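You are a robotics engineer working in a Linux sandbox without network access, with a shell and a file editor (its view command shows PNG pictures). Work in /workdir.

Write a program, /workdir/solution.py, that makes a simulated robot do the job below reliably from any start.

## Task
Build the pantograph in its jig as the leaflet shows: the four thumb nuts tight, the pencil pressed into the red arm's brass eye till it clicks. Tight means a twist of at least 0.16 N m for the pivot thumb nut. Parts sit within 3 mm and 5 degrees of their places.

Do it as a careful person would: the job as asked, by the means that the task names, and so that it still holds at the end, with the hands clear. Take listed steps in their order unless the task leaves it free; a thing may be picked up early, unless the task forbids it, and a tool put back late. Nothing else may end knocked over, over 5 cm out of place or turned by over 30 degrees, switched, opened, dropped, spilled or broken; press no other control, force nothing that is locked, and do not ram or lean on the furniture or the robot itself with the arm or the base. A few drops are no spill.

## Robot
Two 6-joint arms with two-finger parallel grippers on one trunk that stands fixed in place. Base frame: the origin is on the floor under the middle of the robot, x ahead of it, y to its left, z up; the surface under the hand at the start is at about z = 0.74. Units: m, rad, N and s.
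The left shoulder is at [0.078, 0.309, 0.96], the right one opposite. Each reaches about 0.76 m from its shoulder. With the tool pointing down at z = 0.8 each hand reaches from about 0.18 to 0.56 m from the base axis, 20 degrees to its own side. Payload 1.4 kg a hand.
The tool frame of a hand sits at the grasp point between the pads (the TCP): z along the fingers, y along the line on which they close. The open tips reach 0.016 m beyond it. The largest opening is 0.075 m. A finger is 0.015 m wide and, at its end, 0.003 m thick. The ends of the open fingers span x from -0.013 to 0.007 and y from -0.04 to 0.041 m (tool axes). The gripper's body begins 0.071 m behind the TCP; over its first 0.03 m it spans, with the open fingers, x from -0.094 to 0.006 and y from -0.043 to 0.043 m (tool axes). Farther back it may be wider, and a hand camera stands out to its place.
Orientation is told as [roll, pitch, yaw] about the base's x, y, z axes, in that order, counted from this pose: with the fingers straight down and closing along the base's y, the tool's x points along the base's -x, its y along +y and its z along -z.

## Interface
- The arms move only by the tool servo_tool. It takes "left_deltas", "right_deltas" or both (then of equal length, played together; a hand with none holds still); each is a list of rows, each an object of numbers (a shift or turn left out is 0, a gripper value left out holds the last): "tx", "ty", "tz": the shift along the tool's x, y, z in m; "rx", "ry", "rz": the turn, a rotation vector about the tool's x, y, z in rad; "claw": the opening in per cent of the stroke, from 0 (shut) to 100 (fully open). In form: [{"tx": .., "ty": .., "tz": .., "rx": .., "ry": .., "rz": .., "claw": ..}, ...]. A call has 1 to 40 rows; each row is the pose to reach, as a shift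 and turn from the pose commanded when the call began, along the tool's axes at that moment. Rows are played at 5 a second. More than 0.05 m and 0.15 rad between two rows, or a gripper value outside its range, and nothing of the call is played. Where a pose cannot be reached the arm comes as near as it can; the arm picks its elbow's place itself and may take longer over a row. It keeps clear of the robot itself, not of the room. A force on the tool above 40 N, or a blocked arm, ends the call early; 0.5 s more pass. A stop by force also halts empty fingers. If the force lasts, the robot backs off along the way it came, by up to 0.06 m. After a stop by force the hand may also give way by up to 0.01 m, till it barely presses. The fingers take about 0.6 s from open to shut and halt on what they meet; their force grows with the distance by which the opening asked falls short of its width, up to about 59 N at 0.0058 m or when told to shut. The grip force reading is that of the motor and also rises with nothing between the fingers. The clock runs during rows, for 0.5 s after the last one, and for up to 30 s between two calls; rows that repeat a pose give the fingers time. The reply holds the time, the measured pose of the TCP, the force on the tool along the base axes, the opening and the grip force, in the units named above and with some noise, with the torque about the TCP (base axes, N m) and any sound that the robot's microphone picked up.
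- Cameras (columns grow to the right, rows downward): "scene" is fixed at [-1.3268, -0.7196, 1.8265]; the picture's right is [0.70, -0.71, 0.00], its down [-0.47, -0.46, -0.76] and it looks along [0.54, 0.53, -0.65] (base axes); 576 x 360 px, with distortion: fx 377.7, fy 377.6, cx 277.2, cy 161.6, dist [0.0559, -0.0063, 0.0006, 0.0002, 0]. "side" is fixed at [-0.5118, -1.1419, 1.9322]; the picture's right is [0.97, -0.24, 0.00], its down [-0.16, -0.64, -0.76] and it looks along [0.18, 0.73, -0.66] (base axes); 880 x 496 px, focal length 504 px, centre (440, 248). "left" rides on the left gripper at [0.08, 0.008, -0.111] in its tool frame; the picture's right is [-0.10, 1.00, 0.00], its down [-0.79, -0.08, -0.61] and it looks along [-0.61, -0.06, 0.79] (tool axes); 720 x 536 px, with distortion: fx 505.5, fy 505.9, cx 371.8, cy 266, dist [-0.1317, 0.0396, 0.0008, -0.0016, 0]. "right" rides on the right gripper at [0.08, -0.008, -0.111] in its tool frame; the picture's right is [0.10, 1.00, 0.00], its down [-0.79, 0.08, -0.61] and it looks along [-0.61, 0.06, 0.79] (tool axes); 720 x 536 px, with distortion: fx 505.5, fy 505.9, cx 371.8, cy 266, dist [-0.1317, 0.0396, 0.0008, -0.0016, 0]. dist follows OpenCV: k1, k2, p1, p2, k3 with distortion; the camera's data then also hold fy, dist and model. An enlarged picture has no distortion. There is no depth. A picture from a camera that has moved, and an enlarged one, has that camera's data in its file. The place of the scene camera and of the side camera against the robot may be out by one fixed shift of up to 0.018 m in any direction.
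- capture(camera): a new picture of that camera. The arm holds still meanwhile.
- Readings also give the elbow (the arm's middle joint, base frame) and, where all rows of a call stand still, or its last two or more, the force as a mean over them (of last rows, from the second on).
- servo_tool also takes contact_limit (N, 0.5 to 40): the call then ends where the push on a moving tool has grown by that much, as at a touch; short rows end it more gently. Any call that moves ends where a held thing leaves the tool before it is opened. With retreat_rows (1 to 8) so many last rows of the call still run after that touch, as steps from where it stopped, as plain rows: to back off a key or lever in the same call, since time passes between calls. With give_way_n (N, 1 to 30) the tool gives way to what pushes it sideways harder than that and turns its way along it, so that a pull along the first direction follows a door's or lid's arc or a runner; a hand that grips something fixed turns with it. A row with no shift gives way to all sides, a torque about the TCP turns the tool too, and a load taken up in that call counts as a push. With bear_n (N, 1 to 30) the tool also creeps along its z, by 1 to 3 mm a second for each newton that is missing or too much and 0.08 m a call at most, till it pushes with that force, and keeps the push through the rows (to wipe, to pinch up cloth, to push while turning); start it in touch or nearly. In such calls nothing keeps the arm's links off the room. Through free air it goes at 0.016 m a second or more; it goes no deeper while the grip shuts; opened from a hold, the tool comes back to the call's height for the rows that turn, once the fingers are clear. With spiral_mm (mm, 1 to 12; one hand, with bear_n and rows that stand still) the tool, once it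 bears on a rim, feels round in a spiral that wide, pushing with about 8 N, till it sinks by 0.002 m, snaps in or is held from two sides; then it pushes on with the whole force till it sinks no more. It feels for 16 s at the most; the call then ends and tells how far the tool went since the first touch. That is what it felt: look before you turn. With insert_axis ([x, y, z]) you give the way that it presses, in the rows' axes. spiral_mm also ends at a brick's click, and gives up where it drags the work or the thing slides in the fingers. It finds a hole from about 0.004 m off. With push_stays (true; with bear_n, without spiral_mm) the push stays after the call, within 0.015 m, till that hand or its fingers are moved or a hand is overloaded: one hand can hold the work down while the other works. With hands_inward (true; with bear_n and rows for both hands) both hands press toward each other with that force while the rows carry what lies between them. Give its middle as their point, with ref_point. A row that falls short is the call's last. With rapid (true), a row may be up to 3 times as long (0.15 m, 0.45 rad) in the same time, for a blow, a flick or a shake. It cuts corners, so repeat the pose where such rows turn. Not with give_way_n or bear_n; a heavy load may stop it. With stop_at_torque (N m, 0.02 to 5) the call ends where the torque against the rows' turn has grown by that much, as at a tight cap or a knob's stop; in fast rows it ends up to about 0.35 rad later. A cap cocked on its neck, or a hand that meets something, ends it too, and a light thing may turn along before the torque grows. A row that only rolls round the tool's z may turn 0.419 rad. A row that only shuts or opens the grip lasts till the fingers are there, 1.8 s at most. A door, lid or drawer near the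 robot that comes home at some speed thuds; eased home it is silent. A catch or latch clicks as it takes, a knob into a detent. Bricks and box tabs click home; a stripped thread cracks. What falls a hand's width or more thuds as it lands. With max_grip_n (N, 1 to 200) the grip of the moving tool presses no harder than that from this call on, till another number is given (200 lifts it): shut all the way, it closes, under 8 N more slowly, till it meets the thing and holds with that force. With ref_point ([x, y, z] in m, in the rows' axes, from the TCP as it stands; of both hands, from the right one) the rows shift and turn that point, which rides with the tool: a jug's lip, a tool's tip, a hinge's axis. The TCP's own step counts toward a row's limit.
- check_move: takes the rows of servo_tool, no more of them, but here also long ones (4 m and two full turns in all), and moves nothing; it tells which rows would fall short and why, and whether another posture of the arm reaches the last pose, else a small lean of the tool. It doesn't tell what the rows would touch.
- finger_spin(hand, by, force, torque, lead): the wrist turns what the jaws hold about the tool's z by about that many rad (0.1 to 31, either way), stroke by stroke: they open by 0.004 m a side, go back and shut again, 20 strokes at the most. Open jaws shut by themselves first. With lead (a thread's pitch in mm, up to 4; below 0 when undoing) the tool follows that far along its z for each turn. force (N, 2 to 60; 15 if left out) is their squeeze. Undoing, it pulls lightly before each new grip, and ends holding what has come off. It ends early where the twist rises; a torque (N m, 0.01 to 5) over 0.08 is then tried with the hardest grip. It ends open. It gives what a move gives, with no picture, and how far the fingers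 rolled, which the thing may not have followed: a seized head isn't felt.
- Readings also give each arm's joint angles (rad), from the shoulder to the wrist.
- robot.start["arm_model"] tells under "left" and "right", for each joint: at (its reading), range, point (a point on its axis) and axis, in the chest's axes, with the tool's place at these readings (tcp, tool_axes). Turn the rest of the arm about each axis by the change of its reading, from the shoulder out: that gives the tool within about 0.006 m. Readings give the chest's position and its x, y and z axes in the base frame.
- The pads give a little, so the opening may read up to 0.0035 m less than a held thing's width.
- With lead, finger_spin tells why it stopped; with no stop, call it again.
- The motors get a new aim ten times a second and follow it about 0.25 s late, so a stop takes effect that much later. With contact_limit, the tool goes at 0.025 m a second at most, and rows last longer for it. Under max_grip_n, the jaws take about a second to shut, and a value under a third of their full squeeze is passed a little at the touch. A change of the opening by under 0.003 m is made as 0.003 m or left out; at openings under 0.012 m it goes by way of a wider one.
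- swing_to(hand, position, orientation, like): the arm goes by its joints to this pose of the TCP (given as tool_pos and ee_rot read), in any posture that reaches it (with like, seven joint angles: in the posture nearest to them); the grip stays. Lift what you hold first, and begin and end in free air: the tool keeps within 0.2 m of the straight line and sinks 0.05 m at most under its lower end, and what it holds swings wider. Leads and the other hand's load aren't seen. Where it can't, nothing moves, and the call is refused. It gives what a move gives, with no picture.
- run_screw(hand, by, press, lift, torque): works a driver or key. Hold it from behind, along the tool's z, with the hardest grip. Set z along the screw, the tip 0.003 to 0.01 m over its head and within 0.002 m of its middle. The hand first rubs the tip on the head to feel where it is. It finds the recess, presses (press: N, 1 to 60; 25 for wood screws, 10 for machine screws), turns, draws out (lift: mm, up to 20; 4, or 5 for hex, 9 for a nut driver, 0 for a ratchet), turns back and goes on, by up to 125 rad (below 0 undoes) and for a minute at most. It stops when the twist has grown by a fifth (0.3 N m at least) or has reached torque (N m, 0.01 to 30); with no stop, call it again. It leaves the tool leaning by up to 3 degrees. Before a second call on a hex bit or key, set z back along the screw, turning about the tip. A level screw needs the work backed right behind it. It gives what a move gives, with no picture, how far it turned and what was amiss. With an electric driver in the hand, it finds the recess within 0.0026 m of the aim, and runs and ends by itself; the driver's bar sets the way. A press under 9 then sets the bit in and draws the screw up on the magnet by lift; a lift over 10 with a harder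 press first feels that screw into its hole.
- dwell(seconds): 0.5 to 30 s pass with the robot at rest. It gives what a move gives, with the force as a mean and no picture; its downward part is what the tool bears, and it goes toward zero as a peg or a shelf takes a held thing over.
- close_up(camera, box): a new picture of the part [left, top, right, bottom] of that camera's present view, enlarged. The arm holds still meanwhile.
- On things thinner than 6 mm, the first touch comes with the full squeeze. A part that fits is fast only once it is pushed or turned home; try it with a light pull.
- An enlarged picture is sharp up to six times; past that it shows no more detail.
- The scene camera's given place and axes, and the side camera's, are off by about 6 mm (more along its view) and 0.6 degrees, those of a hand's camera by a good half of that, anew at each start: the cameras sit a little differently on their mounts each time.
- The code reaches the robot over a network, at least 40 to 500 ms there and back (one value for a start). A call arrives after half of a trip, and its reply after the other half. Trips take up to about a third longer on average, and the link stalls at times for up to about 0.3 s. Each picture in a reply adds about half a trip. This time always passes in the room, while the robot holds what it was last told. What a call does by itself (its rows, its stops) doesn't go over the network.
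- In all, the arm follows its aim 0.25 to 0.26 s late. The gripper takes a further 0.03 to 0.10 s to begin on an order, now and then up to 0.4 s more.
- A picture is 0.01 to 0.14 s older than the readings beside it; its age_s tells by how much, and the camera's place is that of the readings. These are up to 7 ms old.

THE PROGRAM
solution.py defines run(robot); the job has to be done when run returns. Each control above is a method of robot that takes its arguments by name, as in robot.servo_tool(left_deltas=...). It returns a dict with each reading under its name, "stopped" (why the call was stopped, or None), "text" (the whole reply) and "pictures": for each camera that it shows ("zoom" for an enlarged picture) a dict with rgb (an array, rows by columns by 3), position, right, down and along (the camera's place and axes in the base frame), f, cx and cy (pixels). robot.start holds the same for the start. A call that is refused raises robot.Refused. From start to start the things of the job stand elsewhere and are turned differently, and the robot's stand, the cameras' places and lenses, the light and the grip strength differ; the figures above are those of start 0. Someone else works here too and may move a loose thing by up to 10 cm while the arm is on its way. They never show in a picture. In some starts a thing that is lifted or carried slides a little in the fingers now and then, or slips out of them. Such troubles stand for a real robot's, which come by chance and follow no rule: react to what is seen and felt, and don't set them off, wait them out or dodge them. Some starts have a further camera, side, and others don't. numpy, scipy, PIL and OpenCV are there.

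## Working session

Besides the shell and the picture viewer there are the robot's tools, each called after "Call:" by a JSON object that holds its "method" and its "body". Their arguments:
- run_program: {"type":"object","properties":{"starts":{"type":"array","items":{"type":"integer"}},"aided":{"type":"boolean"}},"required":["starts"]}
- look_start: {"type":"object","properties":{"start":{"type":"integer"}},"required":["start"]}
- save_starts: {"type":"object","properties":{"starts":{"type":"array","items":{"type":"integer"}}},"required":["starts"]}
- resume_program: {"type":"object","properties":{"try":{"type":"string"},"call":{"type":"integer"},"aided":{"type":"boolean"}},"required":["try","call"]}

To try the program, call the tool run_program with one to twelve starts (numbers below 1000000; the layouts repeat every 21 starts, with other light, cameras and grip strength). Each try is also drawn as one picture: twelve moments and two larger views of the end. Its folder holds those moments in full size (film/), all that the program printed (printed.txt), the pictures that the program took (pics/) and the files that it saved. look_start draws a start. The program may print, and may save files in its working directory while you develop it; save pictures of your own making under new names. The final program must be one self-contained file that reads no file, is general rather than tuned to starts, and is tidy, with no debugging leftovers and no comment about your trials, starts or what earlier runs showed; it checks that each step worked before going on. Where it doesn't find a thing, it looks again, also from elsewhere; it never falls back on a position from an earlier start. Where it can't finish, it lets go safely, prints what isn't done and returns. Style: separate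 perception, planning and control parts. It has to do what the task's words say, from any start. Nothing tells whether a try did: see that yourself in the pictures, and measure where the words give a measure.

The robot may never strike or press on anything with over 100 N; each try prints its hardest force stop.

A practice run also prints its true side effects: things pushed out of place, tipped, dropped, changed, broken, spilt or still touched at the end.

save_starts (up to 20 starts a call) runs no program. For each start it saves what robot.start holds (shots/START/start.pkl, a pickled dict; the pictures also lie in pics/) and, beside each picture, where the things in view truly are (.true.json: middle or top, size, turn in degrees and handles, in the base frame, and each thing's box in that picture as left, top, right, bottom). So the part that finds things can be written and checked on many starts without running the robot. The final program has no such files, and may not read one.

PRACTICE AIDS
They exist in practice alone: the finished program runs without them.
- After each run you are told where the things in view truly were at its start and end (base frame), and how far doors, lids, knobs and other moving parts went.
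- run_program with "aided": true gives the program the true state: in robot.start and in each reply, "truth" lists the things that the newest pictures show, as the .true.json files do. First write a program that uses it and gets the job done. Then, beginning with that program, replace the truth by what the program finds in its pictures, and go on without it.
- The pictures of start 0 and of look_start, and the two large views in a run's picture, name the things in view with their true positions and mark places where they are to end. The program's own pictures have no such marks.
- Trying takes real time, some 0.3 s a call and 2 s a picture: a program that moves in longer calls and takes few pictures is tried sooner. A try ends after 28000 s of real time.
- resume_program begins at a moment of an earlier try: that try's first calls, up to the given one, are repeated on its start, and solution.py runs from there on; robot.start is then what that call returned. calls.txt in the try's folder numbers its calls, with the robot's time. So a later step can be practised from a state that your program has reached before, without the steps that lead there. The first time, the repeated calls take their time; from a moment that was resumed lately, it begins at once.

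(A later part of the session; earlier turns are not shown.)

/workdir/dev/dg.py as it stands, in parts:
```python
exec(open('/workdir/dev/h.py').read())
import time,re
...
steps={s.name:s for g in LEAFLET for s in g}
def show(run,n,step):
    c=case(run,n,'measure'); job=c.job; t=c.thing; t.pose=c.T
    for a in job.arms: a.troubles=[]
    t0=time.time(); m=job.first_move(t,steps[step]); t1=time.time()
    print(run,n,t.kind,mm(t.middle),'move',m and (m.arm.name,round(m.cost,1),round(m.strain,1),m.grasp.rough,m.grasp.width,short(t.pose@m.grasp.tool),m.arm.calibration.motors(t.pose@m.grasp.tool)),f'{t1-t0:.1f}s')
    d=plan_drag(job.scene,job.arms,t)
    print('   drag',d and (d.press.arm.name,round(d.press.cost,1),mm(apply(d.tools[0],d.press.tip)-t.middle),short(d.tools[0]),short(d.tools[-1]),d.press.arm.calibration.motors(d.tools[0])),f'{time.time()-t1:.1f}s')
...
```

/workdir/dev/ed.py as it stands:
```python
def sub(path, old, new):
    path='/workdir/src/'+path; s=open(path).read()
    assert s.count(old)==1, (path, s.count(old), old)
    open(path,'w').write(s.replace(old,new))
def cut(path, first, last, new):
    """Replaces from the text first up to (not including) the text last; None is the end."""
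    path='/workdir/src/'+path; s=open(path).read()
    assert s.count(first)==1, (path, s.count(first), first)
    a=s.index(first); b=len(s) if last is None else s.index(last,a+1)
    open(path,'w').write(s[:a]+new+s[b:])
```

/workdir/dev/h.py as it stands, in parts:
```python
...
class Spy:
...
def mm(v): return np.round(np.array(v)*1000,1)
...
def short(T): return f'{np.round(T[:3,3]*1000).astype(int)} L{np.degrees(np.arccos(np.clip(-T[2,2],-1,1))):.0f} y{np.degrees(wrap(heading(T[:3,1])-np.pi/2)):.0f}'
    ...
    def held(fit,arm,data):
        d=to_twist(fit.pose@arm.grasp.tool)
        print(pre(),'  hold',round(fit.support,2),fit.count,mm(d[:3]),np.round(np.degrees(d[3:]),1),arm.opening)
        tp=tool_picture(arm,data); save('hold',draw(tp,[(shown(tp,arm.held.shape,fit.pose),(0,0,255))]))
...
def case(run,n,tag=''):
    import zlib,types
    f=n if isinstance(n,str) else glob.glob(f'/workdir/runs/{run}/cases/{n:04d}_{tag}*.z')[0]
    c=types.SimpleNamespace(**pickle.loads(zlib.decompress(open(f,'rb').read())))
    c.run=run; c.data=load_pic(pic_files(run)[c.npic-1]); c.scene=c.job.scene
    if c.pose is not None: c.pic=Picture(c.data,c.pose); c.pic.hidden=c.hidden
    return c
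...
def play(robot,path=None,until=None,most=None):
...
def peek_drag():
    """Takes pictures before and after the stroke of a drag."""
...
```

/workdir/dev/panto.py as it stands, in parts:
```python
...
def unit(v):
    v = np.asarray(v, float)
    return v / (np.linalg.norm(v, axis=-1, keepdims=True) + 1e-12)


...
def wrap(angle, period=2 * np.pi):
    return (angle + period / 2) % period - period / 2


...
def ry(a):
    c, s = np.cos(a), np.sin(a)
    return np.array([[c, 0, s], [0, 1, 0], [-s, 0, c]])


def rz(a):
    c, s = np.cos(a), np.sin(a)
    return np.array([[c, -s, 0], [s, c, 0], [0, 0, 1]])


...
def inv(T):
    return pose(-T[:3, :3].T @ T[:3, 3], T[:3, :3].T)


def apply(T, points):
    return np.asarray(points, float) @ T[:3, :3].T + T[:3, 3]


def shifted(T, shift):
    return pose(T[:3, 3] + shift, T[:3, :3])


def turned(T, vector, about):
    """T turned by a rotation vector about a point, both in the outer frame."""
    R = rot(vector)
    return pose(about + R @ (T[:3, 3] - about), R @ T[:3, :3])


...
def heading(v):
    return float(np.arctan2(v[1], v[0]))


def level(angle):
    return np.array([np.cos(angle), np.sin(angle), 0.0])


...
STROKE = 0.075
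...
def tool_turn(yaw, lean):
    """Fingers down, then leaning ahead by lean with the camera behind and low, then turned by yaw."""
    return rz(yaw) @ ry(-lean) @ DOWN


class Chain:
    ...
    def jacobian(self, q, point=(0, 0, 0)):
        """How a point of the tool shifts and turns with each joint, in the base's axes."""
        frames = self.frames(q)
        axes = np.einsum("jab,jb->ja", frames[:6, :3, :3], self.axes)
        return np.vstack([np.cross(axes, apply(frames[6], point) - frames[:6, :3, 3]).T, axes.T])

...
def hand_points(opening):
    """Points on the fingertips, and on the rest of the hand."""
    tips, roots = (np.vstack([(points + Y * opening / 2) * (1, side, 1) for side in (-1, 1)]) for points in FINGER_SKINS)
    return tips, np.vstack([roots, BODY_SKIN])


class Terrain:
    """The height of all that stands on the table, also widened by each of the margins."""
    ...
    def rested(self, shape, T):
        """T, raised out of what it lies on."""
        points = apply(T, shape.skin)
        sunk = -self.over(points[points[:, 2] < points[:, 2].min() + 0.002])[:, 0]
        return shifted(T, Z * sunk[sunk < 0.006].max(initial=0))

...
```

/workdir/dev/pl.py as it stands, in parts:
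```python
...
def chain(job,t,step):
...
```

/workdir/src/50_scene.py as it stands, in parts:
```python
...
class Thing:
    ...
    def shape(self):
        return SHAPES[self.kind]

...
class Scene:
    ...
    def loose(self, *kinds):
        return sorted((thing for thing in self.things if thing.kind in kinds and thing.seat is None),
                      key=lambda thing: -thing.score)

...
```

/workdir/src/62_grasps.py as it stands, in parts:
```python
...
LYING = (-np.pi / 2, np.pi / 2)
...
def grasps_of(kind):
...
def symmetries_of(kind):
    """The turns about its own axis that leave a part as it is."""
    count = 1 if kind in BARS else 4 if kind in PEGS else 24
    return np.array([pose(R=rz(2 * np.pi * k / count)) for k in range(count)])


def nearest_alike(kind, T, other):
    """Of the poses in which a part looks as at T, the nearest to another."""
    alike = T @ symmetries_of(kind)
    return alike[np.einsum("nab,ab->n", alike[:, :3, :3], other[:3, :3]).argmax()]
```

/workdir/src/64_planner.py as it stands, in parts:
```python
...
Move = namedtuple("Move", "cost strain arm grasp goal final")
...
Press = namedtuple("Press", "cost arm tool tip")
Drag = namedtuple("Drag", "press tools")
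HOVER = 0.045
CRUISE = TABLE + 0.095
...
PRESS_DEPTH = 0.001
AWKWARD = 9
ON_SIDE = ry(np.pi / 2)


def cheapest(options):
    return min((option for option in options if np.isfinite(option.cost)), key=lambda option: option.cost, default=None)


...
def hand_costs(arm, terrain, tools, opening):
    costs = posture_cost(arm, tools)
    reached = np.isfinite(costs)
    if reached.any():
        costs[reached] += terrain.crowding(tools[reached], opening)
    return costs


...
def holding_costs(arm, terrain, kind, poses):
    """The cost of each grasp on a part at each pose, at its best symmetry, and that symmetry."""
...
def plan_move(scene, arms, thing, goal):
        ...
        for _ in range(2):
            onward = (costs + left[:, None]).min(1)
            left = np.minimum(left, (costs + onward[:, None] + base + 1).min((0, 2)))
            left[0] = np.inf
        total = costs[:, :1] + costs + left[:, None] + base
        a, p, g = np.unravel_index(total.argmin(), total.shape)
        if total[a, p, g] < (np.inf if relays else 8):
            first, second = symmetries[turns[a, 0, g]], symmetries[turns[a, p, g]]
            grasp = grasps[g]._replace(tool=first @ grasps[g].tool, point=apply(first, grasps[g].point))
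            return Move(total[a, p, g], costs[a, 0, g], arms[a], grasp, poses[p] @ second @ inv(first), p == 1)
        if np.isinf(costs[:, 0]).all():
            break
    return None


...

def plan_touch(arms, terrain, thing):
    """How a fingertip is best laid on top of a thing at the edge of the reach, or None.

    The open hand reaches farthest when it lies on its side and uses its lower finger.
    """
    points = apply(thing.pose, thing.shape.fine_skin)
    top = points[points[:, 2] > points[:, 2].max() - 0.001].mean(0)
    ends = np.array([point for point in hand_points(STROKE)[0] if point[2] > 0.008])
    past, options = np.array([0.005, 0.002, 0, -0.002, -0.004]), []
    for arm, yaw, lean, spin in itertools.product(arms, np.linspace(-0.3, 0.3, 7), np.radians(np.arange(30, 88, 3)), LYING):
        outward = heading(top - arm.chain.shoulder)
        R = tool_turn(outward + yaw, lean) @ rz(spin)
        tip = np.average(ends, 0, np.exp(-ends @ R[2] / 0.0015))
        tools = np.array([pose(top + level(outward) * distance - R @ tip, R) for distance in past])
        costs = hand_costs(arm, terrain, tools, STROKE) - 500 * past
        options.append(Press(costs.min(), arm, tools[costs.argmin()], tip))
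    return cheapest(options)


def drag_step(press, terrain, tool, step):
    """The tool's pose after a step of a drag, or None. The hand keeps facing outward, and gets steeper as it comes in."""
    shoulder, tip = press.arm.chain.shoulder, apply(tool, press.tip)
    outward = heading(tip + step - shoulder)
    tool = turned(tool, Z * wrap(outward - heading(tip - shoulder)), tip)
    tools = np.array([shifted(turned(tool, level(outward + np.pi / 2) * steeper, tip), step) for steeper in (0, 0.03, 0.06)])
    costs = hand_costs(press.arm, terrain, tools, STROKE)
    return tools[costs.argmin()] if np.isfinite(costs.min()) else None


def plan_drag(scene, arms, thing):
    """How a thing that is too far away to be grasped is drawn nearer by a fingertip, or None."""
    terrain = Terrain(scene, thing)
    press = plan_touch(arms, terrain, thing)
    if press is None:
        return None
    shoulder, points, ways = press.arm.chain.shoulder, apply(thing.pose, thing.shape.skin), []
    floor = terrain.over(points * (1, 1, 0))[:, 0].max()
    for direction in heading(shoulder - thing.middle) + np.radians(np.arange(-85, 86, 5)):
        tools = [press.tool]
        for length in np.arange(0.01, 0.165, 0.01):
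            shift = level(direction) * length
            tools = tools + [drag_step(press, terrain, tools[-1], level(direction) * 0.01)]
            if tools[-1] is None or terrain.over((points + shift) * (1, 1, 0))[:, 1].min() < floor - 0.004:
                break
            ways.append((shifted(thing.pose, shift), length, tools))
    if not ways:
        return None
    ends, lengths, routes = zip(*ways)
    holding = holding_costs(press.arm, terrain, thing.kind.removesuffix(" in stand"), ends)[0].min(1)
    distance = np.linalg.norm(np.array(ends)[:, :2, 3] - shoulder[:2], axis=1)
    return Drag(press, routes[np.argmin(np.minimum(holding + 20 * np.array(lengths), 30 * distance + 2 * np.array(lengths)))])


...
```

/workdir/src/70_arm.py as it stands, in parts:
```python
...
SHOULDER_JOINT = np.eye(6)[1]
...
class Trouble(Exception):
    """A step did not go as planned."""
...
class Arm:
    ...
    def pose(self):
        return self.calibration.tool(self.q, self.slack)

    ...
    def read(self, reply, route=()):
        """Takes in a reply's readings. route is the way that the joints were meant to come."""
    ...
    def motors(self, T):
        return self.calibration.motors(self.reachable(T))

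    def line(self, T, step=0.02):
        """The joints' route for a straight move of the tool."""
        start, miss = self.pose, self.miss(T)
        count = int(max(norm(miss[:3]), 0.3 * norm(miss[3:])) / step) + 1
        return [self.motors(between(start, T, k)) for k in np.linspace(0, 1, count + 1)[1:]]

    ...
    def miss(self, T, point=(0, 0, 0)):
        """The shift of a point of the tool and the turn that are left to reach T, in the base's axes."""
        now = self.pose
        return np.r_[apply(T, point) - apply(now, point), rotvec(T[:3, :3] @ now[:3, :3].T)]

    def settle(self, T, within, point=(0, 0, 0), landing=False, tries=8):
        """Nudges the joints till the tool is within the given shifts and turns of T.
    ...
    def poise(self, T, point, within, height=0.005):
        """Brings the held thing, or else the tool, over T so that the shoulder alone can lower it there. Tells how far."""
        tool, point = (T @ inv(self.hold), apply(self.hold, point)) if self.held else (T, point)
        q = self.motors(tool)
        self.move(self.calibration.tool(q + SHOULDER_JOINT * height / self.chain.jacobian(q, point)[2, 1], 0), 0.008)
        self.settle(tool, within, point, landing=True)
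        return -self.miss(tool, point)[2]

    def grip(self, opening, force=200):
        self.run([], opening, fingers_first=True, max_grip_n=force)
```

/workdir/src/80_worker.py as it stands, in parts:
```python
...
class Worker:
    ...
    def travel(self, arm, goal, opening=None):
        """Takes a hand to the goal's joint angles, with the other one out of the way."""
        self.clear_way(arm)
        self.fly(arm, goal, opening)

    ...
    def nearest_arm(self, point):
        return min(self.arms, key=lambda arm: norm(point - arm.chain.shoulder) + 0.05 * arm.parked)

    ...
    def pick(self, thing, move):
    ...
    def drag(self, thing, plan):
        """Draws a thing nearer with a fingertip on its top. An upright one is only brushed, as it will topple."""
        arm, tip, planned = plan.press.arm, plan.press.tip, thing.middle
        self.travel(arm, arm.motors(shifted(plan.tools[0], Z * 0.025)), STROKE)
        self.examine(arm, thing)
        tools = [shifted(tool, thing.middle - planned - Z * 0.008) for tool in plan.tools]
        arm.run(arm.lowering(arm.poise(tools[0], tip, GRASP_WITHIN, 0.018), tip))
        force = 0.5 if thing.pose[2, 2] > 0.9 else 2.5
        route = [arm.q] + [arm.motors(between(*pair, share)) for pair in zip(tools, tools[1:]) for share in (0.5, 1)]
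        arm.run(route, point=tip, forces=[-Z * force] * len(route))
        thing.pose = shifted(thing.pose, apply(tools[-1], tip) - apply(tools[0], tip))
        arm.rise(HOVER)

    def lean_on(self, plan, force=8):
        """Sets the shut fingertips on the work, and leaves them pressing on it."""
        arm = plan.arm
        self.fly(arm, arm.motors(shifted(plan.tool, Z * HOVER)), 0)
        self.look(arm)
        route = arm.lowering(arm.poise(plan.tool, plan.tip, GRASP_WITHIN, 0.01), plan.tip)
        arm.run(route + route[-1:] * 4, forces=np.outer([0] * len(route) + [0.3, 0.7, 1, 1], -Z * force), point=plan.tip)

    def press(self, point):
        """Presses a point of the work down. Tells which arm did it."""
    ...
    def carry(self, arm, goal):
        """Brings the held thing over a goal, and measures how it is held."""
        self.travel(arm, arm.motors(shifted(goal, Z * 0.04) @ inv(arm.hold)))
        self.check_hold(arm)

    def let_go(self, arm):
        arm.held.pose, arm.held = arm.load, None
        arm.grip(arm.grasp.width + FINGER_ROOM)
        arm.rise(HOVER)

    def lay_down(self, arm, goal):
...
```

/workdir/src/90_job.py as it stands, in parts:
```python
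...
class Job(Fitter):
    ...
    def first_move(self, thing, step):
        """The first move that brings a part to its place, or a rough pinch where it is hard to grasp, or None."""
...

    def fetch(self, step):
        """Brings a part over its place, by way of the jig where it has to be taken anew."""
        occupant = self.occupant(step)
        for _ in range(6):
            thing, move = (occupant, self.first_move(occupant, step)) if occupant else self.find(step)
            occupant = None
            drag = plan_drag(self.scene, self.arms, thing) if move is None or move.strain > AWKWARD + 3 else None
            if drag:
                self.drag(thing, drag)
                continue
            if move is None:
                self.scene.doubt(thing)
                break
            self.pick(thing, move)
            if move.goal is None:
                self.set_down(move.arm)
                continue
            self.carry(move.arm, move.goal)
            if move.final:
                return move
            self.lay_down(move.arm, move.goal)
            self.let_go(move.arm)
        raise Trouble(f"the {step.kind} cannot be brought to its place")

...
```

```bash
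cd /workdir; mkdir -p dev/v055 && cp src/*.py dev/v055/; python - <<'E'
import sys; sys.path.insert(0,'/workdir/dev'); from ed import *
cut('64_planner.py','def plan_touch(','def plan_drag(', '''def plan_touch(arms, terrain, thing):
    """How a fingertip, or a held rake, is best laid on top of a thing at the edge of the reach, or None.

    The hand reaches farthest when it lies on its side. Without a rake it is open and uses its lower finger.
    """
    points = apply(thing.pose, thing.shape.fine_skin)
    top = points[points[:, 2] > points[:, 2].max() - 0.001].mean(0)
    fingertips, options = np.array([point for point in hand_points(STROKE)[0] if point[2] > 0.008]), []
    for arm, yaw, lean, spin in itertools.product(arms, np.linspace(-0.3, 0.3, 7), np.radians(np.arange(30, 88, 3)), LYING):
        ends = apply(arm.hold, arm.held.shape.fine_skin) if arm.held else fingertips
        past = np.array([0.005, 0.002, 0, -0.002, -0.004]) + 0.005 * bool(arm.held)
        outward = heading(top - arm.chain.shoulder)
        R = tool_turn(outward + yaw, lean) @ rz(spin)
        tip = np.average(ends, 0, np.exp(-ends @ R[2] / 0.0015))
        tools = np.array([pose(top + level(outward) * distance - R @ tip, R) for distance in past])
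        costs = hand_costs(arm, terrain, tools, arm.opening if arm.held else STROKE) - 500 * past
        options.append(Press(costs.min(), arm, tools[costs.argmin()], tip))
    return cheapest(options)


def plan_rake(scene, arm, thing):
    """Which loose peg an arm best takes to reach a thing, and how: by the stud, with the fingers in line. Or None."""
    options = []
    for peg in (other for other in scene.loose(*PEGS) if other is not thing):
        terrain = Terrain(scene, peg)
        costs, turns = holding_costs(arm, terrain, peg.kind, [terrain.rested(peg.shape, peg.pose)])
        for grasp, cost, turn in zip(grasps_of(peg.kind), costs[0], symmetries_of(peg.kind)[turns[0]]):
            askew = 2 + grasp.tool[2, 2] - abs(grasp.tool[1, 1])
            if grasp.width < 0.01:
                move = Move(cost, cost, arm, turned_grasp(grasp, turn), peg.pose, False)
                options.append(Rake(cost + 30 * askew + 3 * (peg.kind in POSTS), peg, move))
    return cheapest(options)


def drag_step(press, terrain, tool, step):
    """The tool's pose after a step of a drag, or None. The hand keeps facing outward, and gets steeper as it comes in."""
    arm, tip = press.arm, apply(tool, press.tip)
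    outward = heading(tip + step - arm.chain.shoulder)
    tool = turned(tool, Z * wrap(outward - heading(tip - arm.chain.shoulder)), tip)
    tools = np.array([shifted(turned(tool, level(outward + np.pi / 2) * steeper, tip), step) for steeper in (0, 0.03, 0.06)])
    costs = hand_costs(arm, terrain, tools, arm.opening if arm.held else STROKE)
    return tools[costs.argmin()] if np.isfinite(costs.min()) else None


''')
sub('64_planner.py','Drag = namedtuple("Drag", "press tools")','Drag = namedtuple("Drag", "press tools")\nRake = namedtuple("Rake", "cost peg move")')
sub('64_planner.py','''            grasp = grasps[g]._replace(tool=first @ grasps[g].tool, point=apply(first, grasps[g].point))
''','''            grasp = turned_grasp(grasps[g], first)
''')
sub('62_grasps.py','def nearest_alike(','''def turned_grasp(grasp, symmetry):
    return grasp._replace(tool=symmetry @ grasp.tool, point=apply(symmetry, grasp.point))


def nearest_alike(''')
E
cat dev/ed.py; sed -n '/^def plan_drag/,/^def can_hold/p' src/64_planner.py | head -5; cat src/50_scene.py; cat dev/dg.py
```

```text
def sub(path, old, new):
    path='/workdir/src/'+path; s=open(path).read()
    assert s.count(old)==1, (path, s.count(old), old)
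    open(path,'w').write(s.replace(old,new))
def cut(path, first, last, new):
    """Replaces from the text first up to (not including) the text last; None is the end."""
    path='/workdir/src/'+path; s=open(path).read()
    assert s.count(first)==1, (path, s.count(first), first)
    a=s.index(first); b=len(s) if last is None else s.index(last,a+1)
    open(path,'w').write(s[:a]+new+s[b:])
def plan_drag(scene, arms, thing):
    """How a thing that is too far away to be grasped is drawn nearer by a fingertip, or None."""
    terrain = Terrain(scene, thing)
    press = plan_touch(arms, terrain, thing)
    if press is None:

# ----------------------------------------------------------------------------
# Perception: the scene as it is known, kept up to date from the hand cameras
# ----------------------------------------------------------------------------

class Thing:
    def __init__(self, kind, T, score=1.0):
        self.kind, self.pose, self.score = kind, T, score
        self.seat, self.misses = None, 0

    @property
    def shape(self):
        return SHAPES[self.kind]

    @property
    def solids(self):
        return self.shape.at(self.pose)

    @property
    def middle(self):
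        return self.solids[0].middle

    def matches(self, finding):
        apart = apply(inv(self.pose), apply(finding.pose, self.shape.solids[0].middle)) - self.shape.solids[0].middle
        return finding.kind == self.kind and norm(apart * ((0.1, 1, 1) if self.kind in BARS else 1)) < 0.016


def pixel_doubt(picture, T, covariance, points):
    """How far, in pixels, the visible points of a body may lie from where they are expected."""
    at = picture.project(apply(T, points))
    J = np.stack([picture.project(apply(T @ from_twist(d * 1e-5), points)) - at for d in np.eye(6)], -1) / 1e-5
    variance = np.einsum("nak,kl,nal->n", J, covariance, J)[picture.shows(at)]
    return float(np.sqrt(np.percentile(variance, 80))) if len(variance) else 0.0


class Scene:
    GRID = np.stack(np.meshgrid(np.arange(-0.348, 0.65, 0.004), np.arange(-0.748, 0.95, 0.004), -JIG_THICKNESS,
                                indexing="ij"), -1)[:, :, 0]

    def __init__(self):
        self.jig = None
        self.things, self.astray = [], set()
        self.table_colours = {}
        self.seen_table, self.seen_white = np.zeros((2, *self.GRID.shape[:2]), bool)

    def loose(self, *kinds):
        return sorted((thing for thing in self.things if thing.kind in kinds and thing.seat is None),
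                      key=lambda thing: -thing.score)

    def seated(self, seat):
        return next((thing for thing in self.things if thing.seat == seat), None)

    def on_board(self, point):
        place = apply(inv(self.jig), point)[:2]
        return bool((BOARD[0, :2] < place).all() and (place < BOARD[2, :2]).all())

    def floor_under(self, point):
        return self.jig[2, 3] if self.on_board(point) else TABLE

    def fixtures(self):
        """The jig, its prop, and the rails under the arms that lie on their rest."""
        solids = SHAPES["board"].at(self.jig @ pose(BOARD.mean(0))) + SHAPES["prop"].at(self.jig @ PROP)
        for thing in self.loose(*BARS):
            if not self.on_board(thing.middle):
                solids += [SHAPES["rail"].solids[0].at(thing.pose @ pose(X * x)) for x in (-0.045, 0.045)]
        return solids

    def paper(self):
        """The cells of the table that the leaflet covers."""
        covered = self.seen_white & ~self.seen_table & (self.GRID[..., 0] > BOARD[2, 0] + 0.02)
        covered = cv2.morphologyEx(covered.astype(np.uint8), cv2.MORPH_CLOSE, np.ones((15, 15), np.uint8))
        return cv2.morphologyEx(covered * ~self.seen_table, cv2.MORPH_OPEN, np.ones((13, 13), np.uint8)) > 0

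    def view(self, arm, data):
        """A picture from where the camera truly is, with the gripper masked."""
        arm.calibration.drift(arm.q)
        picture, tool = Picture(data, arm.calibration.camera(arm.q, arm.slack)), arm.pose
        if arm.held:
            arm.held.pose = tool @ arm.hold
        return picture.without([solid.at(tool) for solid in fingers(arm.opening) + [RAIL]], picture.f[0] / 100)

    def materials(self, arm, picture):
        colour = table_colour(picture) if picture.dist.any() or arm.name not in self.table_colours else None
        if colour is not None:
            self.table_colours[arm.name] = colour
        return Materials(picture, self.table_colours.get(arm.name, USUAL_TABLE))

    def locate_hand(self, arm, picture):
        """Corrects the arm's calibration, and the picture's pose, by the jig's edges."""
        calibration, found = arm.calibration, None
        edges = jig_edges([thing.seat for thing in self.things])
        if self.jig is None:
            found = detect_jig(picture)
            if found is None:
                return False
            self.jig = pose([*found.pose[:2, 3], TABLE + JIG_THICKNESS], rz(heading(found.pose[:, 0])))
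        H = calibration.sensitivity(arm.q, arm.slack, self.jig)
        covariance = calibration.doubt(H) + spread(0.0001, 0.0003)
        reach, guess = 2.5 * pixel_doubt(picture, self.jig, covariance, edges.point), self.jig
        if found or calibration.last_fix is None or reach > picture.f[0] / 12:
            found = found or detect_jig(picture)
            if found is None:
                return False
            reach, guess = 4, found.pose
        hiding = [solid for thing in self.things for solid in thing.solids] + SHAPES["prop"].at(self.jig @ PROP)
        fit = fit_edges([(picture.without(hiding, picture.f[0] / 120), lambda eye: edges)], guess, covariance,
                        narrowing(max(reach, picture.f[0] / 80)), self.jig)
        if fit.support < 0.6 or fit.count < 25:
            return False
        calibration.learn(H, covariance, to_twist(inv(self.jig) @ fit.pose), fit.information)
        calibration.last_fix = fit
        picture.pose = self.jig @ inv(fit.pose) @ picture.pose
        return True

    def floor_at(self, picture, pixel):
        """The height and the material of what a small thing at a pixel would stand on."""
        point = picture.on_level(pixel, self.jig[2, 3] + 0.004)[0]
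        place = apply(inv(self.jig), point)[:2]
        if self.on_board(point):
            return self.jig[2, 3], "wood"
        return TABLE, "table" if (WORK_AREA[0] < place).all() and (place < WORK_AREA[1]).all() else None

    def detect(self, arm, picture, materials, kinds):
        """Finds loose things of some kinds. Large ones come first, as their colours also fit smaller ones."""
        board, prop = self.fixtures()[:2]
        picture, floor_at = picture.without(blockers=[board]), functools.partial(self.floor_at, picture)
        known = [prop] + [solid for thing in self.things if thing.seat or thing is arm.held for solid in thing.solids]
        found = [finding for kind in BARS if kind in kinds or kind == "anchor arm"
                 for finding in find_bars(picture.without(known[1:]), materials, kind, self.floor_under, kind in self.astray)]
        known += [solid for thing in self.loose(*BARS) for solid in thing.solids]
        for kind in ("post holder", "pencil in stand", "anchor block", "tracer post", "pivot post", "thumb nut", "pencil"):
            if kind in kinds:
                others = [solid for finding in found if finding.kind != "post holder"
                          for solid in SHAPES[finding.kind].at(finding.pose)]
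                found += find_compact(picture, materials, kind, floor_at, known + others, kind in self.astray)
        return [self.sunk(picture, finding) for finding in found]

    def search(self, arm, picture, kinds):
        """Takes in the things of some kinds that a picture shows, and returns them. Drops those that have gone."""
        materials = self.materials(arm, picture)
        found, seen = self.detect(arm, picture, materials, kinds), []
        for thing in self.loose(*kinds):
            if thing is not arm.held and not any(map(thing.matches, found)) and self.has_gone(thing, picture, materials):
                self.things.remove(thing)
        for finding in found:
            distance = norm(finding.pose[:3, 3] - picture.eye)
            score = finding.score - 0.3 * distance
            if distance > 0.5:
                continue
            known = next((thing for thing in self.things if thing.matches(finding)), None)
            if known is None:
                known = Thing(finding.kind, finding.pose, score)
                self.things.append(known)
            if known.seat is None and known is not arm.held and score > known.score - 0.03:
                known.pose, known.score = finding.pose, score
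                seen.append(known)
        pixels = picture.project(apply(self.jig, self.GRID))
        shown = picture.shows(pixels)
        self.seen_table |= shown & (picture.sample(materials["table"], pixels) > 0.9)
        self.seen_white |= shown & (picture.sample(materials["white"], pixels) > 0.6)
        return seen

    def sunk(self, picture, finding):
        """A post that seems to stand over a socket stands lower, with its foot in it or, if square to it, its block."""
        if finding.kind not in POSTS or finding.pose[2, 2] < 0.9:
            return finding
        middle = apply(finding.pose, SHAPES[finding.kind].solids[0].middle)
        square_on = abs(wrap(heading((inv(self.jig) @ finding.pose)[:, 0]), np.pi / 2)) < 0.1
        point = picture.on_level(picture.project(middle), middle[2] - (0.016 if square_on else 0.008))[0]
        sockets = apply(self.jig, [SEAT[seat] for seat in POST_SEATS])
        if abs(sockets - point)[:, :2].max(1).min() > 0.007:
            return finding
        return finding._replace(pose=shifted(finding.pose, point - middle))

    def has_gone(self, thing, picture, materials):
        others = [solid for other in self.things if other is not thing for solid in other.solids]
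        if picture.without(blockers=others).sees(apply(thing.pose, thing.shape.skin)).mean() < 0.8:
            return False
        reach = int(0.005 * picture.scale(thing.middle))
        return match_outline(picture, materials, thing.shape, thing.pose, reach).cover < 0.3

    def measure(self, picture, materials, thing):
        """Fits a loose thing near where it is known, as this camera sees it. None if it is hidden."""
        others = [solid for other in self.things if other is not thing for solid in other.solids]
        picture = picture.without(blockers=others + self.fixtures()[:1])
        if picture.sees(apply(thing.pose, thing.shape.skin)).mean() < (0.1 if thing.kind in BARS else 0.35):
            return None
        if thing.kind in BARS:
            return refit_bar(picture, thing.shape, thing.pose, thing.kind in self.astray)
        return refit_compact(picture, materials, thing.shape, thing.pose)

    def doubt(self, thing):
        """A thing that is missed again and again is dropped."""
        thing.score, thing.misses = thing.score - 0.15, thing.misses + 1
        if thing.score < 0.25 and thing in self.things:
            self.things.remove(thing)

    def behind_work(self, picture, thing):
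        """A picture in which the jig and the other parts in it block the view."""
        others = [solid for other in self.things if other is not thing and (other.seat or other.kind in BARS)
                  for solid in other.solids]
        return picture.without(blockers=others + self.fixtures()[:1])

    def measure_seated(self, picture, thing, place):
        """Fits a thing in its place, at the height at which it fits best."""
        picture = self.behind_work(picture, thing)
        scale, fits = picture.scale(place[:3, 3]), []
        for rise in (0, 0.003, 0.006, 0.009, 0.014):
            T = shifted(place, Z * rise)
            slant = 0.01 if thing.kind in BARS else 0.03
            covariance = in_own_axes(T, (0.0007, 0.0007, 0.002), slant, thing.shape.middle)
            fits.append(fit_edges([(picture, thing.shape.edges)], T, covariance,
                                  narrowing(max(0.0025 * scale, 5), 3 * thing.shape.roughness * scale)))
        return max(fits, key=lambda fit: fit.support * min(fit.count, 30))

    def occupant(self, arm, pictures, peg):
        """Fits a peg that sits in its socket, leans in it or is perched on its rim, to views from several sides."""
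        place, scale, fits = peg.pose, pictures[0].scale(peg.middle), []
        mouth = place[:3, 3] * (1, 1, 0) + Z * self.jig[2, 3]
        views = [(self.behind_work(picture, peg), peg.shape.edges) for picture in pictures]
        ways = ((0, 0, 0, 0), (0.003, 0, 0.12, 0), (0.006, 0, 0.3, 0), (0.008, 0.004, 0, 0), (0.008, 0.003, 0, 0.4), (0.008, 0.003, 0, -0.4))
        for (rise, shift, tilt, yaw), out in itertools.product(ways, ring_edges(0, 1, 8).point @ rz(np.pi / 8) @ place[:3, :3].T):
            T = turned(shifted(place, Z * rise + out * shift), np.cross(Z, out) * tilt, mouth) @ pose(R=rz(yaw))
            covariance = in_own_axes(T, 0.002, (0.08, 0.08, 0.25), apply(inv(T), mouth))
            fits.append(fit_edges(views, T, covariance, narrowing(0.003 * scale, 0.0008 * scale)))
        fit = best_fit(fits)
        cover = max(match_outline(picture, self.materials(arm, picture), peg.shape, fit.pose, 2).cover for picture in pictures)
        if fit.support < 0.6 or cover < 0.5:
            return None
        peg.pose = fit.pose
        self.things = [thing for thing in self.things if thing.seat or not thing.matches(peg)] + [peg]
        return peg


def tool_picture(arm, data):
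    """A picture in the tool's frame."""
    calibration = arm.calibration
    return Picture(data, calibration.mount @ from_twist(calibration.x[Calibration.CAMERA])).without([RAIL])


def locate_fingers(arm, pictures):
    """Corrects the camera's mount by the fingers' edges in pairs of a picture and the opening."""
    views = [(tool_picture(arm, data), lambda eye, edges=finger_edges(opening): edges) for data, opening in pictures]
    H = np.zeros((6, 36))
    H[:, Calibration.CAMERA] = -adjoint(views[0][0].pose)
    covariance = arm.calibration.doubt(H) + spread(0.0001, 0.0003)
    fit = fit_edges(views, np.eye(4), covariance, (24, 16, 12, 8, 5, 3, 2, 2), noise=0.8)
    if fit.support > 0.6:
        arm.calibration.learn(H, covariance, to_twist(fit.pose), fit.information)
    return fit.support > 0.6


def locate_held(arm, data):
    """Fits the held thing's pose in the tool's frame. It can slide and swing between the pads, and a round one can roll."""
    shape, hold, grasp = arm.held.shape, arm.hold, arm.grasp
    pads = fingers(grasp.width + 0.0008)
    picture = tool_picture(arm, data).without(pads if arm.held.kind in POSTS else (), 4, pads)
    pad = apply(hold, grasp.point)
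    across = hold[:3, 0] if arm.held.kind in BARS else unit(np.cross(Y, pad - picture.eye))
    scale = picture.scale(hold[:3, 3])

    def fit_from(slide, swing, shift, turn):
        covariance = in_own_axes(hold, (shift, 0.0004, shift), (0.008, turn, 0.008), grasp.point)
        covariance[5, 5] += (0.12 * grasp.round * (arm.held.kind in PEGS)) ** 2
        guess = shifted(turned(hold, Y * swing, pad), across * slide)
        return fit_edges([(picture, shape.edges)], guess, covariance, narrowing(0.004 * scale, 3 * shape.roughness * scale), hold)

    def merit(fit):
        return fit.merit * np.exp(-(norm(rotvec(fit.pose[:3, :3] @ hold[:3, :3].T)) / 0.6) ** 2)

    near = fit_from(0, 0, 0.0015, 0.05)
    swings = (0,) if near.support > 0.7 else (0, -0.2, 0.2, -0.4, 0.4)
    far = max((fit_from(slide, swing, 0.004, 0.2) for slide in np.linspace(-0.01, 0.01, 5) for swing in swings), key=merit)
    fit = far if merit(far) > 1.1 * near.merit and far.support > min(0.78, near.support + 0.22) and far.count > 18 else near
    return with_old_depth(fit, hold, picture.eye) if arm.held.kind == "thumb nut" else fit


def with_old_depth(fit, old, eye):
    """Seen from its side, a nut shows too little of its rims to tell how far away it is."""
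    sight = unit(old[:3, 3] - eye)
    share = np.interp(-sight @ old[:3, 2], (0.3, 0.5), (1, 0))
    return fit._replace(pose=shifted(fit.pose, -sight * share * ((fit.pose - old)[:3, 3] @ sight)))
exec(open('/workdir/dev/h.py').read())
import time,re
np.set_printoptions(precision=2,suppress=True)
steps={s.name:s for g in LEAFLET for s in g}
def show(run,n,step):
    c=case(run,n,'measure'); job=c.job; t=c.thing; t.pose=c.T
    for a in job.arms: a.troubles=[]
    t0=time.time(); m=job.first_move(t,steps[step]); t1=time.time()
    print(run,n,t.kind,mm(t.middle),'move',m and (m.arm.name,round(m.cost,1),round(m.strain,1),m.grasp.rough,m.grasp.width,short(t.pose@m.grasp.tool),m.arm.calibration.motors(t.pose@m.grasp.tool)),f'{t1-t0:.1f}s')
    d=plan_drag(job.scene,job.arms,t)
    print('   drag',d and (d.press.arm.name,round(d.press.cost,1),mm(apply(d.tools[0],d.press.tip)-t.middle),short(d.tools[0]),short(d.tools[-1]),d.press.arm.calibration.motors(d.tools[0])),f'{time.time()-t1:.1f}s')
if __name__=='__main__':
  for run in sorted(glob.glob('/workdir/runs/05[01]_start*')):
    step=None; flag=0; k=0
    for l in open(run+'/printed.txt'):
        m=re.search(r'STEP (.*)',l)
        if m: step=m.group(1)
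        if re.search(r' rough | drag ',l): flag=1
        m=re.match(r'\[(\d+) \S+\s+measure',l)
        if m and flag:
            flag=0; k+=1
            if k<=3: show(os.path.basename(run),int(m.group(1)),step)
```

```bash
cd /workdir; cat src/85_skills.py; grep -n "poise" src/*.py
```

```text
# ----------------------------------------------------------------------------
# Control: fitting the parts
# ----------------------------------------------------------------------------

ASIDE = np.array([(0, 0), (0, 0), (1.8, 0), (-1.8, 0), (0, 1.5), (0, -1.5), (3.5, 0), (-3.5, 0),
                  (1.8, 1.7), (-1.8, -1.7), (1.8, -1.7), (-1.8, 1.7), (5, 0), (-5, 0)]) / 1000
THREAD_LENGTH = 0.006
THREAD_PITCH = 0.001
MOST_TURNS = 10
TURNING_GRIP = 40
TIGHT = 0.22
HARDEST_PUSH = 31


def ahead_of(arm):
    """The level direction in which a hand's camera looks."""
    return unit((arm.pose @ arm.calibration.mount)[:3, 2] * (1, 1, 0))


def aside(arm):
    """Shifts to try round an aim; widest along the camera's line of sight, where it measures worst."""
    return ASIDE @ [ahead_of(arm), np.cross(Z, ahead_of(arm))]


class Fitter(Worker):
    def plug(self, arm, seat):
        """Dips one corner of a square peg into its socket, pushes it into the socket's corner, and rights it."""
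        block, terrain = arm.held.shape.pieces[0], Terrain(self.scene, arm.held)
        inward = np.sign(apply(inv(seat), arm.chain.shoulder)[:2])
        for corner in 2 * ((1, 1), (-1, -1), (1, -1), (-1, 1)):
            low = block.centre + block.half * (*inward * corner, -1)
            toward = unit(seat[:3, :3] @ (*inward * corner, 0))
            depth = self.scene.jig[2, 3] - apply(seat, low)[2]
            tilted = turned(seat, np.cross(Z, toward) * 0.0012 / block.half[0], apply(seat, low))
            over = shifted(tilted, Z * (depth - 0.002) - toward * 0.004)
            if not (can_hold(arm, terrain, seat) and can_hold(arm, terrain, over)):
                continue
            arm.move(shifted(over, Z * 0.016) @ inv(arm.hold))
            self.check_hold(arm)
            drop = arm.poise(over, low, np.array([0.8, 0.8, 1, 30, 30, 10]) / 1000, 0.006)
            arm.work([(None, -Z * 3, 2), (shifted(over, toward * 0.004), toward * 4 - Z * 2.5, 4), (None, toward * 4 - Z * 2.5, 2),
                      (shifted(seat, Z * (depth - 0.006)), toward * 2 - Z * 3, 7), (seat, -Z * 5, 3)], low, drop + 0.001)
            off = apply(inv(seat) @ arm.load, low) - low
            if off[2] + abs(off[:2]).max() < 0.0035:
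                return
            arm.rise(0.022, 0.004)
        raise Trouble(f"the {arm.held.kind} does not go into its socket")

    def line_up(self, arm, entry):
        """Holds the load a little over the pose at which it enters its place, and measures it there."""
        arm.move(shifted(entry, Z * 0.012) @ inv(arm.hold))
        self.check_hold(arm)

    def thread(self, arm, goal, studs):
        """Lowers the holes of an arm over their studs."""
        tips = apply(self.scene.jig, [SEAT[stud] + Z * (SEATED + STUD_TOP) for stud in studs[-2:]])
        entry = shifted(goal, Z * (tips[0, 2] - goal[2, 3]))
        holes = apply(inv(entry), tips)
        for shift in aside(arm):
            self.line_up(arm, entry)
            drop = arm.poise(shifted(entry, shift), holes.mean(0), np.array([0.5, 0.5, 1, 15, 15, 6]) / 1000)
            arm.work([], holes.mean(0), drop + 0.003)
            arm.move(shifted(entry, shift - Z * 0.011) @ inv(arm.hold), 0.003)
            if (apply(arm.load, holes) - tips)[:, 2].max() < -0.006:
                arm.work([(goal, 0 * Z, 5), (goal, -Z * 2, 2)], holes.mean(0))
                return
            arm.rise(0.022, 0.004)
        raise Trouble(f"the {arm.held.kind} does not go over its studs")

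    def cap(self, arm, goal):
        """Sets a nut on its stud, and draws it to and fro there till it sinks.

        Seen from steeply above, a held nut seems farther from the camera than it is.
        """
        entry = shifted(goal, Z * (SEATED + STUD_TOP - TOP))
        beyond = ahead_of(arm) * np.interp(-arm.pose[2, 0], (0, 0.17, 0.34, 0.66), (0.001, 0.002, 0.002, 0))
        for shift in aside(arm):
            self.line_up(arm, entry)
            drop = arm.poise(shifted(entry, shift + beyond), 0 * Z, np.array([0.5, 0.5, 1, 15, 15, 50]) / 1000)
            arm.work([(None, -Z * 3, 3)], 0 * Z, drop + 0.003)
            landing = arm.load
            for distance in (0.007, -0.007):
                if arm.load[2, 3] > entry[2, 3] - 0.004:
                    arm.work([(None, -Z * 3, 1), (shifted(landing, ahead_of(arm) * distance), -Z * 3, 5)], 0 * Z)
            if self.is_caught(arm):
                return
            arm.rise(0.022, 0.004)
        raise Trouble("the nut does not go over its stud")

    @staticmethod
    def is_caught(arm):
        """Nudges the held nut both ways. One that rests on the stud's tip, or beside it, gives way."""
        start = arm.load
        for way in np.outer((1, -1), ahead_of(arm)):
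            arm.move(shifted(start, way * 0.012 + Z * 0.0015) @ inv(arm.hold), 0.004)
            if (arm.load - start)[:3, 3] @ way > 0.007:
                return False
        arm.work([(start, 0 * Z, 3), (start, -Z * 3, 3)], 0 * Z)
        return True

    def tighten(self, nut, place):
        """Turns a nut down its thread, stroke by stroke, till its twist stops three strokes in a row."""
        middle = apply(place, Z * WHEEL)
        plan = plan_strokes(self.scene, self.arms, nut, middle)
        if plan is None:
            raise Trouble("no hand can turn the nut")
        arm, pad = plan.arm, pad_point(plan.lean, WHEEL_DEPTH)
        yaws = np.linspace(plan.first, plan.last, int((plan.first - plan.last) / 0.2) + 2)

        def tools(rise):
            return [pad_tool(middle + Z * rise, plan.lean, yaw, WHEEL_DEPTH) for yaw in yaws]

        def route(rise):
            return [arm.motors(tool) for tool in tools(rise)]

        self.travel(arm, route(HOVER)[-1], NUT_OPENING)
        for part in np.array_split(route(0.025)[::-1], 2):
            arm.run(part)
            self.look(arm)
        height, way_in, stops = nut.pose[2, 3] - place[2, 3], [], 0
        for turns in np.arange(0, MOST_TURNS, (plan.first - plan.last) / (2 * np.pi)):
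            rise = max(height - turns * THREAD_PITCH, 0.0015)
            arm.run(way_in + [route(rise + k)[0] for k in (0.004, 0.002, 0)], NUT_OPENING, fingers_first=True, rapid=True)
            self.straddle(arm, tools(rise)[0], pad)
            stroke = route(rise)
            stops = stops + 1 if self.twist(arm, stroke[1:], pad) else 0
            if arm.opening < NUT_WIDTH / 2:
                self.scene.doubt(nut)
            if not arm.spans(NUT_WIDTH):
                raise Trouble(f"the fingers closed to {arm.opening:.4f} m on the nut")
            if stops == 3:
                arm.grip(NUT_OPENING)
                arm.rise(HOVER)
                return arm
            way_in = route(rise + 0.004)[np.linalg.norm(stroke - arm.q, axis=1).argmin():0:-1]
        raise Trouble("the nut does not come tight")

    @staticmethod
    def straddle(arm, tool, pad):
        """Settles the open fingers beside a nut, and comes anew from above if one of them has caught on it."""
        within = GRASP_WITHIN * (1.7, 1.7, 1.5, 2, 2, 4)
        for _ in range(3):
            if arm.miss(tool, pad)[2] > -0.008 and arm.settle(tool, within, pad, tries=4) < 2.5:
                return
            arm.rise(0.015, 0.005)
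            arm.run(arm.lowering(arm.poise(tool, pad, within, 0.015), pad))
        raise Trouble("the fingers do not get round the nut")

    @staticmethod
    def twist(arm, stroke, pad):
        """Grips and turns, pressing lightly. Tells whether the twist of a tight nut ended the stroke."""
        try:
            arm.run(stroke, 0, [-2 * Z] * len(stroke), pad, fingers_first=True, rapid=True,
                    max_grip_n=TURNING_GRIP, stop_at_torque=TIGHT)
        except Stop as stop:
            if "torque" not in str(stop):
                raise
            return True
        return False

    def enter_eye(self, arm, goal):
        """Puts the pencil's tip through the red arm's eye, and lowers it onto its collar."""
        eye = shifted(goal, Z * COLLAR)
        for shift in aside(arm):
            self.line_up(arm, eye)
            drop = arm.poise(shifted(eye, 1.5 * shift), 0 * Z, np.array([0.8, 0.8, 1, 20, 20, 80]) / 1000)
            arm.work([(None, -Z, 2)], 0 * Z, drop + 0.006)
            if arm.load[2, 3] < eye[2, 3] - 0.005:
                arm.move(shifted(goal, Z * 0.003) @ inv(arm.hold), 0.004)
                if arm.load[2, 3] < goal[2, 3] + 0.012:
                    return
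            arm.move(shifted(eye, Z * 0.012) @ inv(arm.hold), 0.004)
        raise Trouble("the pencil does not go into the eye")

    def press_home(self, arm, goal):
        """Presses the pencil ever harder till it clicks, and lets go of it. Tells whether it clicked."""
        arm.clicked = False
        for force in range(8, 52, 4):
            arm.work([(goal, -Z * (force - 4), 1), (goal, -Z * force, 3)], 0 * Z)
            if arm.clicked or arm.push > HARDEST_PUSH:
                break
        arm.work([(None, -Z * 2, 1)], 0 * Z)
        self.let_go(arm)
        return arm.clicked
src/70_arm.py:224:    def poise(self, T, point, within, height=0.005):
src/80_worker.py:193:        arm.run(arm.lowering(arm.poise(target, pad, GRASP_WITHIN, 0.006), pad))
src/80_worker.py:222:        arm.run(arm.lowering(arm.poise(tools[0], tip, GRASP_WITHIN, 0.018), tip))
src/80_worker.py:234:        route = arm.lowering(arm.poise(plan.tool, plan.tip, GRASP_WITHIN, 0.01), plan.tip)
src/85_skills.py:40:            drop = arm.poise(over, low, np.array([0.8, 0.8, 1, 30, 30, 10]) / 1000, 0.006)
src/85_skills.py:61:            drop = arm.poise(shifted(entry, shift), holes.mean(0), np.array([0.5, 0.5, 1, 15, 15, 6]) / 1000)
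src/85_skills.py:79:            drop = arm.poise(shifted(entry, shift + beyond), 0 * Z, np.array([0.5, 0.5, 1, 15, 15, 50]) / 1000)
src/85_skills.py:146:            arm.run(arm.lowering(arm.poise(tool, pad, within, 0.015), pad))
src/85_skills.py:166:            drop = arm.poise(shifted(eye, 1.5 * shift), 0 * Z, np.array([0.8, 0.8, 1, 20, 20, 80]) / 1000)
```

```bash
cd /workdir; python - <<'E'
import sys; sys.path.insert(0,'/workdir/dev'); from ed import *
cut('70_arm.py','    def poise(','    def grip(','''    def poise(self, T, point, within, height=0.005):
        """Brings the tool over T so that the shoulder alone can lower it there. Tells how far."""
        q = self.motors(T)
        self.move(self.calibration.tool(q + SHOULDER_JOINT * height / self.chain.jacobian(q, point)[2, 1], 0), 0.008)
        self.settle(T, within, point, landing=True)
        return -self.miss(T, point)[2]

    def poise_load(self, T, point, within, height=0.005):
        return self.poise(T @ inv(self.hold), apply(self.hold, point), within, height)

''')
s=open('src/85_skills.py').read()
s=s.replace('drop = arm.poise(','drop = arm.poise_load(')
open('src/85_skills.py','w').write(s)
sub('80_worker.py','''        """Draws a thing nearer with a fingertip on its top. An upright one is only brushed, as it will topple."""
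        arm, tip, planned = plan.press.arm, plan.press.tip, thing.middle
        self.travel(arm, arm.motors(shifted(plan.tools[0], Z * 0.025)), STROKE)
''','''        """Draws a thing nearer with a fingertip or a rake on its top. An upright one is only brushed, as it will topple."""
        arm, tip, planned = plan.press.arm, plan.press.tip, thing.middle
        self.travel(arm, arm.motors(shifted(plan.tools[0], Z * 0.025)), None if arm.held else STROKE)
''')
sub('80_worker.py','''    def lean_on(self, plan, force=8):''','''    def rake(self, thing, plan):
        """Borrows a peg as a longer finger to draw a thing nearer, and puts it back."""
        arm = plan.move.arm
        self.pick(plan.peg, plan.move)
        place = plan.peg.pose
        try:
            drag = plan_drag(self.scene, [arm], thing)
            if drag is None:
                raise Trouble(f"the {thing.kind} is out of reach")
            self.drag(thing, drag)
        finally:
            self.carry(arm, place)
            self.lay_down(arm, place)
            self.let_go(arm)

    def lean_on(self, plan, force=8):''')
sub('90_job.py','''            drag = plan_drag(self.scene, self.arms, thing) if move is None or move.strain > AWKWARD + 3 else None
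            if drag:
                self.drag(thing, drag)
                continue
''','''            if (move is None or move.strain > AWKWARD + 3) and self.draw_nearer(thing):
                continue
''')
sub('90_job.py','''    def fetch(self, step):''','''    def draw_nearer(self, thing):
        """Drags a far thing in with a fingertip or, where that would barely reach it, with a rake. Tells whether it could."""
        drag = plan_drag(self.scene, self.arms, thing)
        rake = None if drag and drag.press.cost < BARELY else plan_rake(self.scene, self.nearest_arm(thing.middle), thing)
        if rake:
            self.rake(thing, rake)
        elif drag:
            self.drag(thing, drag)
        return bool(rake or drag)

    def fetch(self, step):''')
sub('64_planner.py','AWKWARD = 9\n','AWKWARD = 9\nBARELY = 2\n')
E
python dev/build.py; cat > dev/dg2.py <<'E'
exec(open('/workdir/dev/dg.py').read().split("if __name__")[0])
show('055_start86',151,'right')
c=case('055_start86',151,'measure'); job=c.job; t=c.thing; t.pose=c.T
for a in job.arms: a.troubles=[]
arm=job.arms[0]
r=plan_rake(job.scene,arm,t); print(r.cost,r.peg.kind,short(r.peg.pose@r.move.grasp.tool),np.round(r.move.grasp.tool,3))
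arm.held,arm.hold,arm.grasp,arm.opening=r.peg,inv(r.move.grasp.tool),r.move.grasp,0.004
def dd(t):
    t0=time.time();d=plan_drag(job.scene,[arm],t)
    print('   rake',d and (round(d.press.cost,1),mm(d.press.tip),mm(apply(d.tools[0],d.press.tip)-t.middle),short(d.tools[0]),short(d.tools[-1]),len(d.tools),arm.calibration.motors(d.tools[0])),time.time()-t0)
dd(t)
inw=unit((arm.chain.shoulder-t.middle)*(1,1,0)); base=t.pose[:3,3].copy()
for k in (0.0,0.01,0.03):
    t.pose=pose(base+Z*0.009+inw*k,rz(heading(inw))@ry(np.pi/2))
    dd(t)
    h=arm.held; arm.held=None
    d=plan_drag(job.scene,[arm],t); print('  finger',d and (round(d.press.cost,1),short(d.tools[0]),arm.calibration.motors(d.tools[0])))
    m=job.first_move(t,steps['right']); print('  move',m and (m.strain,m.grasp.rough))
    arm.held=h
E
python dev/dg2.py
```

```text
055_start86 151 pivot post [ 743.8 -110.2  758.9] move None 1.2s
   drag ('right', np.float64(-0.0), array([ 4.6,  1.5, 35. ]), '[ 744 -114  835] L81 y111', '[ 684 -123  833] L54 y108', array([ 0.32,  1.53,  0.68, -0.39,  1.42, -1.54])) 3.9s
0.01831812461160289 anchor block [ 364 -278  788] L1 y-20 [[ 0.    1.    0.    0.  ]
 [ 1.   -0.    0.    0.  ]
 [ 0.    0.   -1.    0.05]
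 [ 0.    0.    0.    1.  ]]
   rake (np.float64(-3.3), array([-2.9, 15.3, 45.1]), array([ 9.5,  2.8, 35. ]), '[ 722 -123  826] L66 y111', '[ 656 -134  836] L46 y109', 9, array([ 0.32,  1.34,  0.86, -0.11,  1.43, -1.58])) 4.1528449058532715
   rake (np.float64(-3.6), array([-3. , 15.1, 45.8]), array([9.8, 3.2, 8.8]), '[ 707 -127  794] L60 y111', '[ 641 -138  802] L41 y110', 9, array([ 0.32,  1.34,  0.9 , -0.05,  1.43, -1.6 ])) 2.672847270965576
  finger (np.float64(-0.4), '[ 731 -110  800] L72 y-92', array([ 0.29,  1.5 ,  0.75, -0.26,  1.78,  1.69]))
  move (np.float64(8.730512908015125), True)
   rake (np.float64(-3.7), array([-3. , 15.1, 46.1]), array([9.8, 3.2, 8.8]), '[ 697 -126  795] L57 y106', '[ 639 -136  802] L42 y106', 8, array([ 0.35,  1.32,  0.91,  0.02,  1.55, -1.53])) 2.8869268894195557
  finger (np.float64(-0.7), '[ 726 -118  799] L66 y111', array([ 0.32,  1.45,  0.75, -0.11,  1.43, -1.58]))
  move (np.float64(22.608540536890903), True)
   rake (np.float64(-3.9), array([-3. , 15. , 46.3]), array([9.8, 3.2, 8.8]), '[ 680 -131  797] L54 y106', '[ 640 -133  803] L40 y106', 6, array([ 0.35,  1.23,  1.04,  0.03,  1.55, -1.53])) 2.834322929382324
  finger (np.float64(-1.0), '[ 709 -122  799] L63 y111', array([ 0.32,  1.34,  0.93, -0.13,  1.44, -1.59]))
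  move (np.float64(4.999768618125343), True)
```

```bash
cd /workdir; python - <<'E'
import sys; sys.path.insert(0,'/workdir/dev'); from ed import *
sub('64_planner.py','BARELY = 2\n','EASY_ELBOW = 0.8\n')
sub('90_job.py','''        rake = None if drag and drag.press.cost < BARELY else plan_rake(self.scene, self.nearest_arm(thing.middle), thing)
''','''        easy = drag and drag.press.arm.motors(drag.press.tool)[2] > EASY_ELBOW
        rake = None if easy else plan_rake(self.scene, self.nearest_arm(thing.middle), thing)
''')
E
python dev/build.py; cat > solution.py <<'E'
exec(open('/workdir/dev/h.py').read())
def run(robot):
    peek_drag()
    play(robot, '/workdir/runs/051_start86/ck_143.pkl', until='right', most=3)
E
```

```text
(no output)
```

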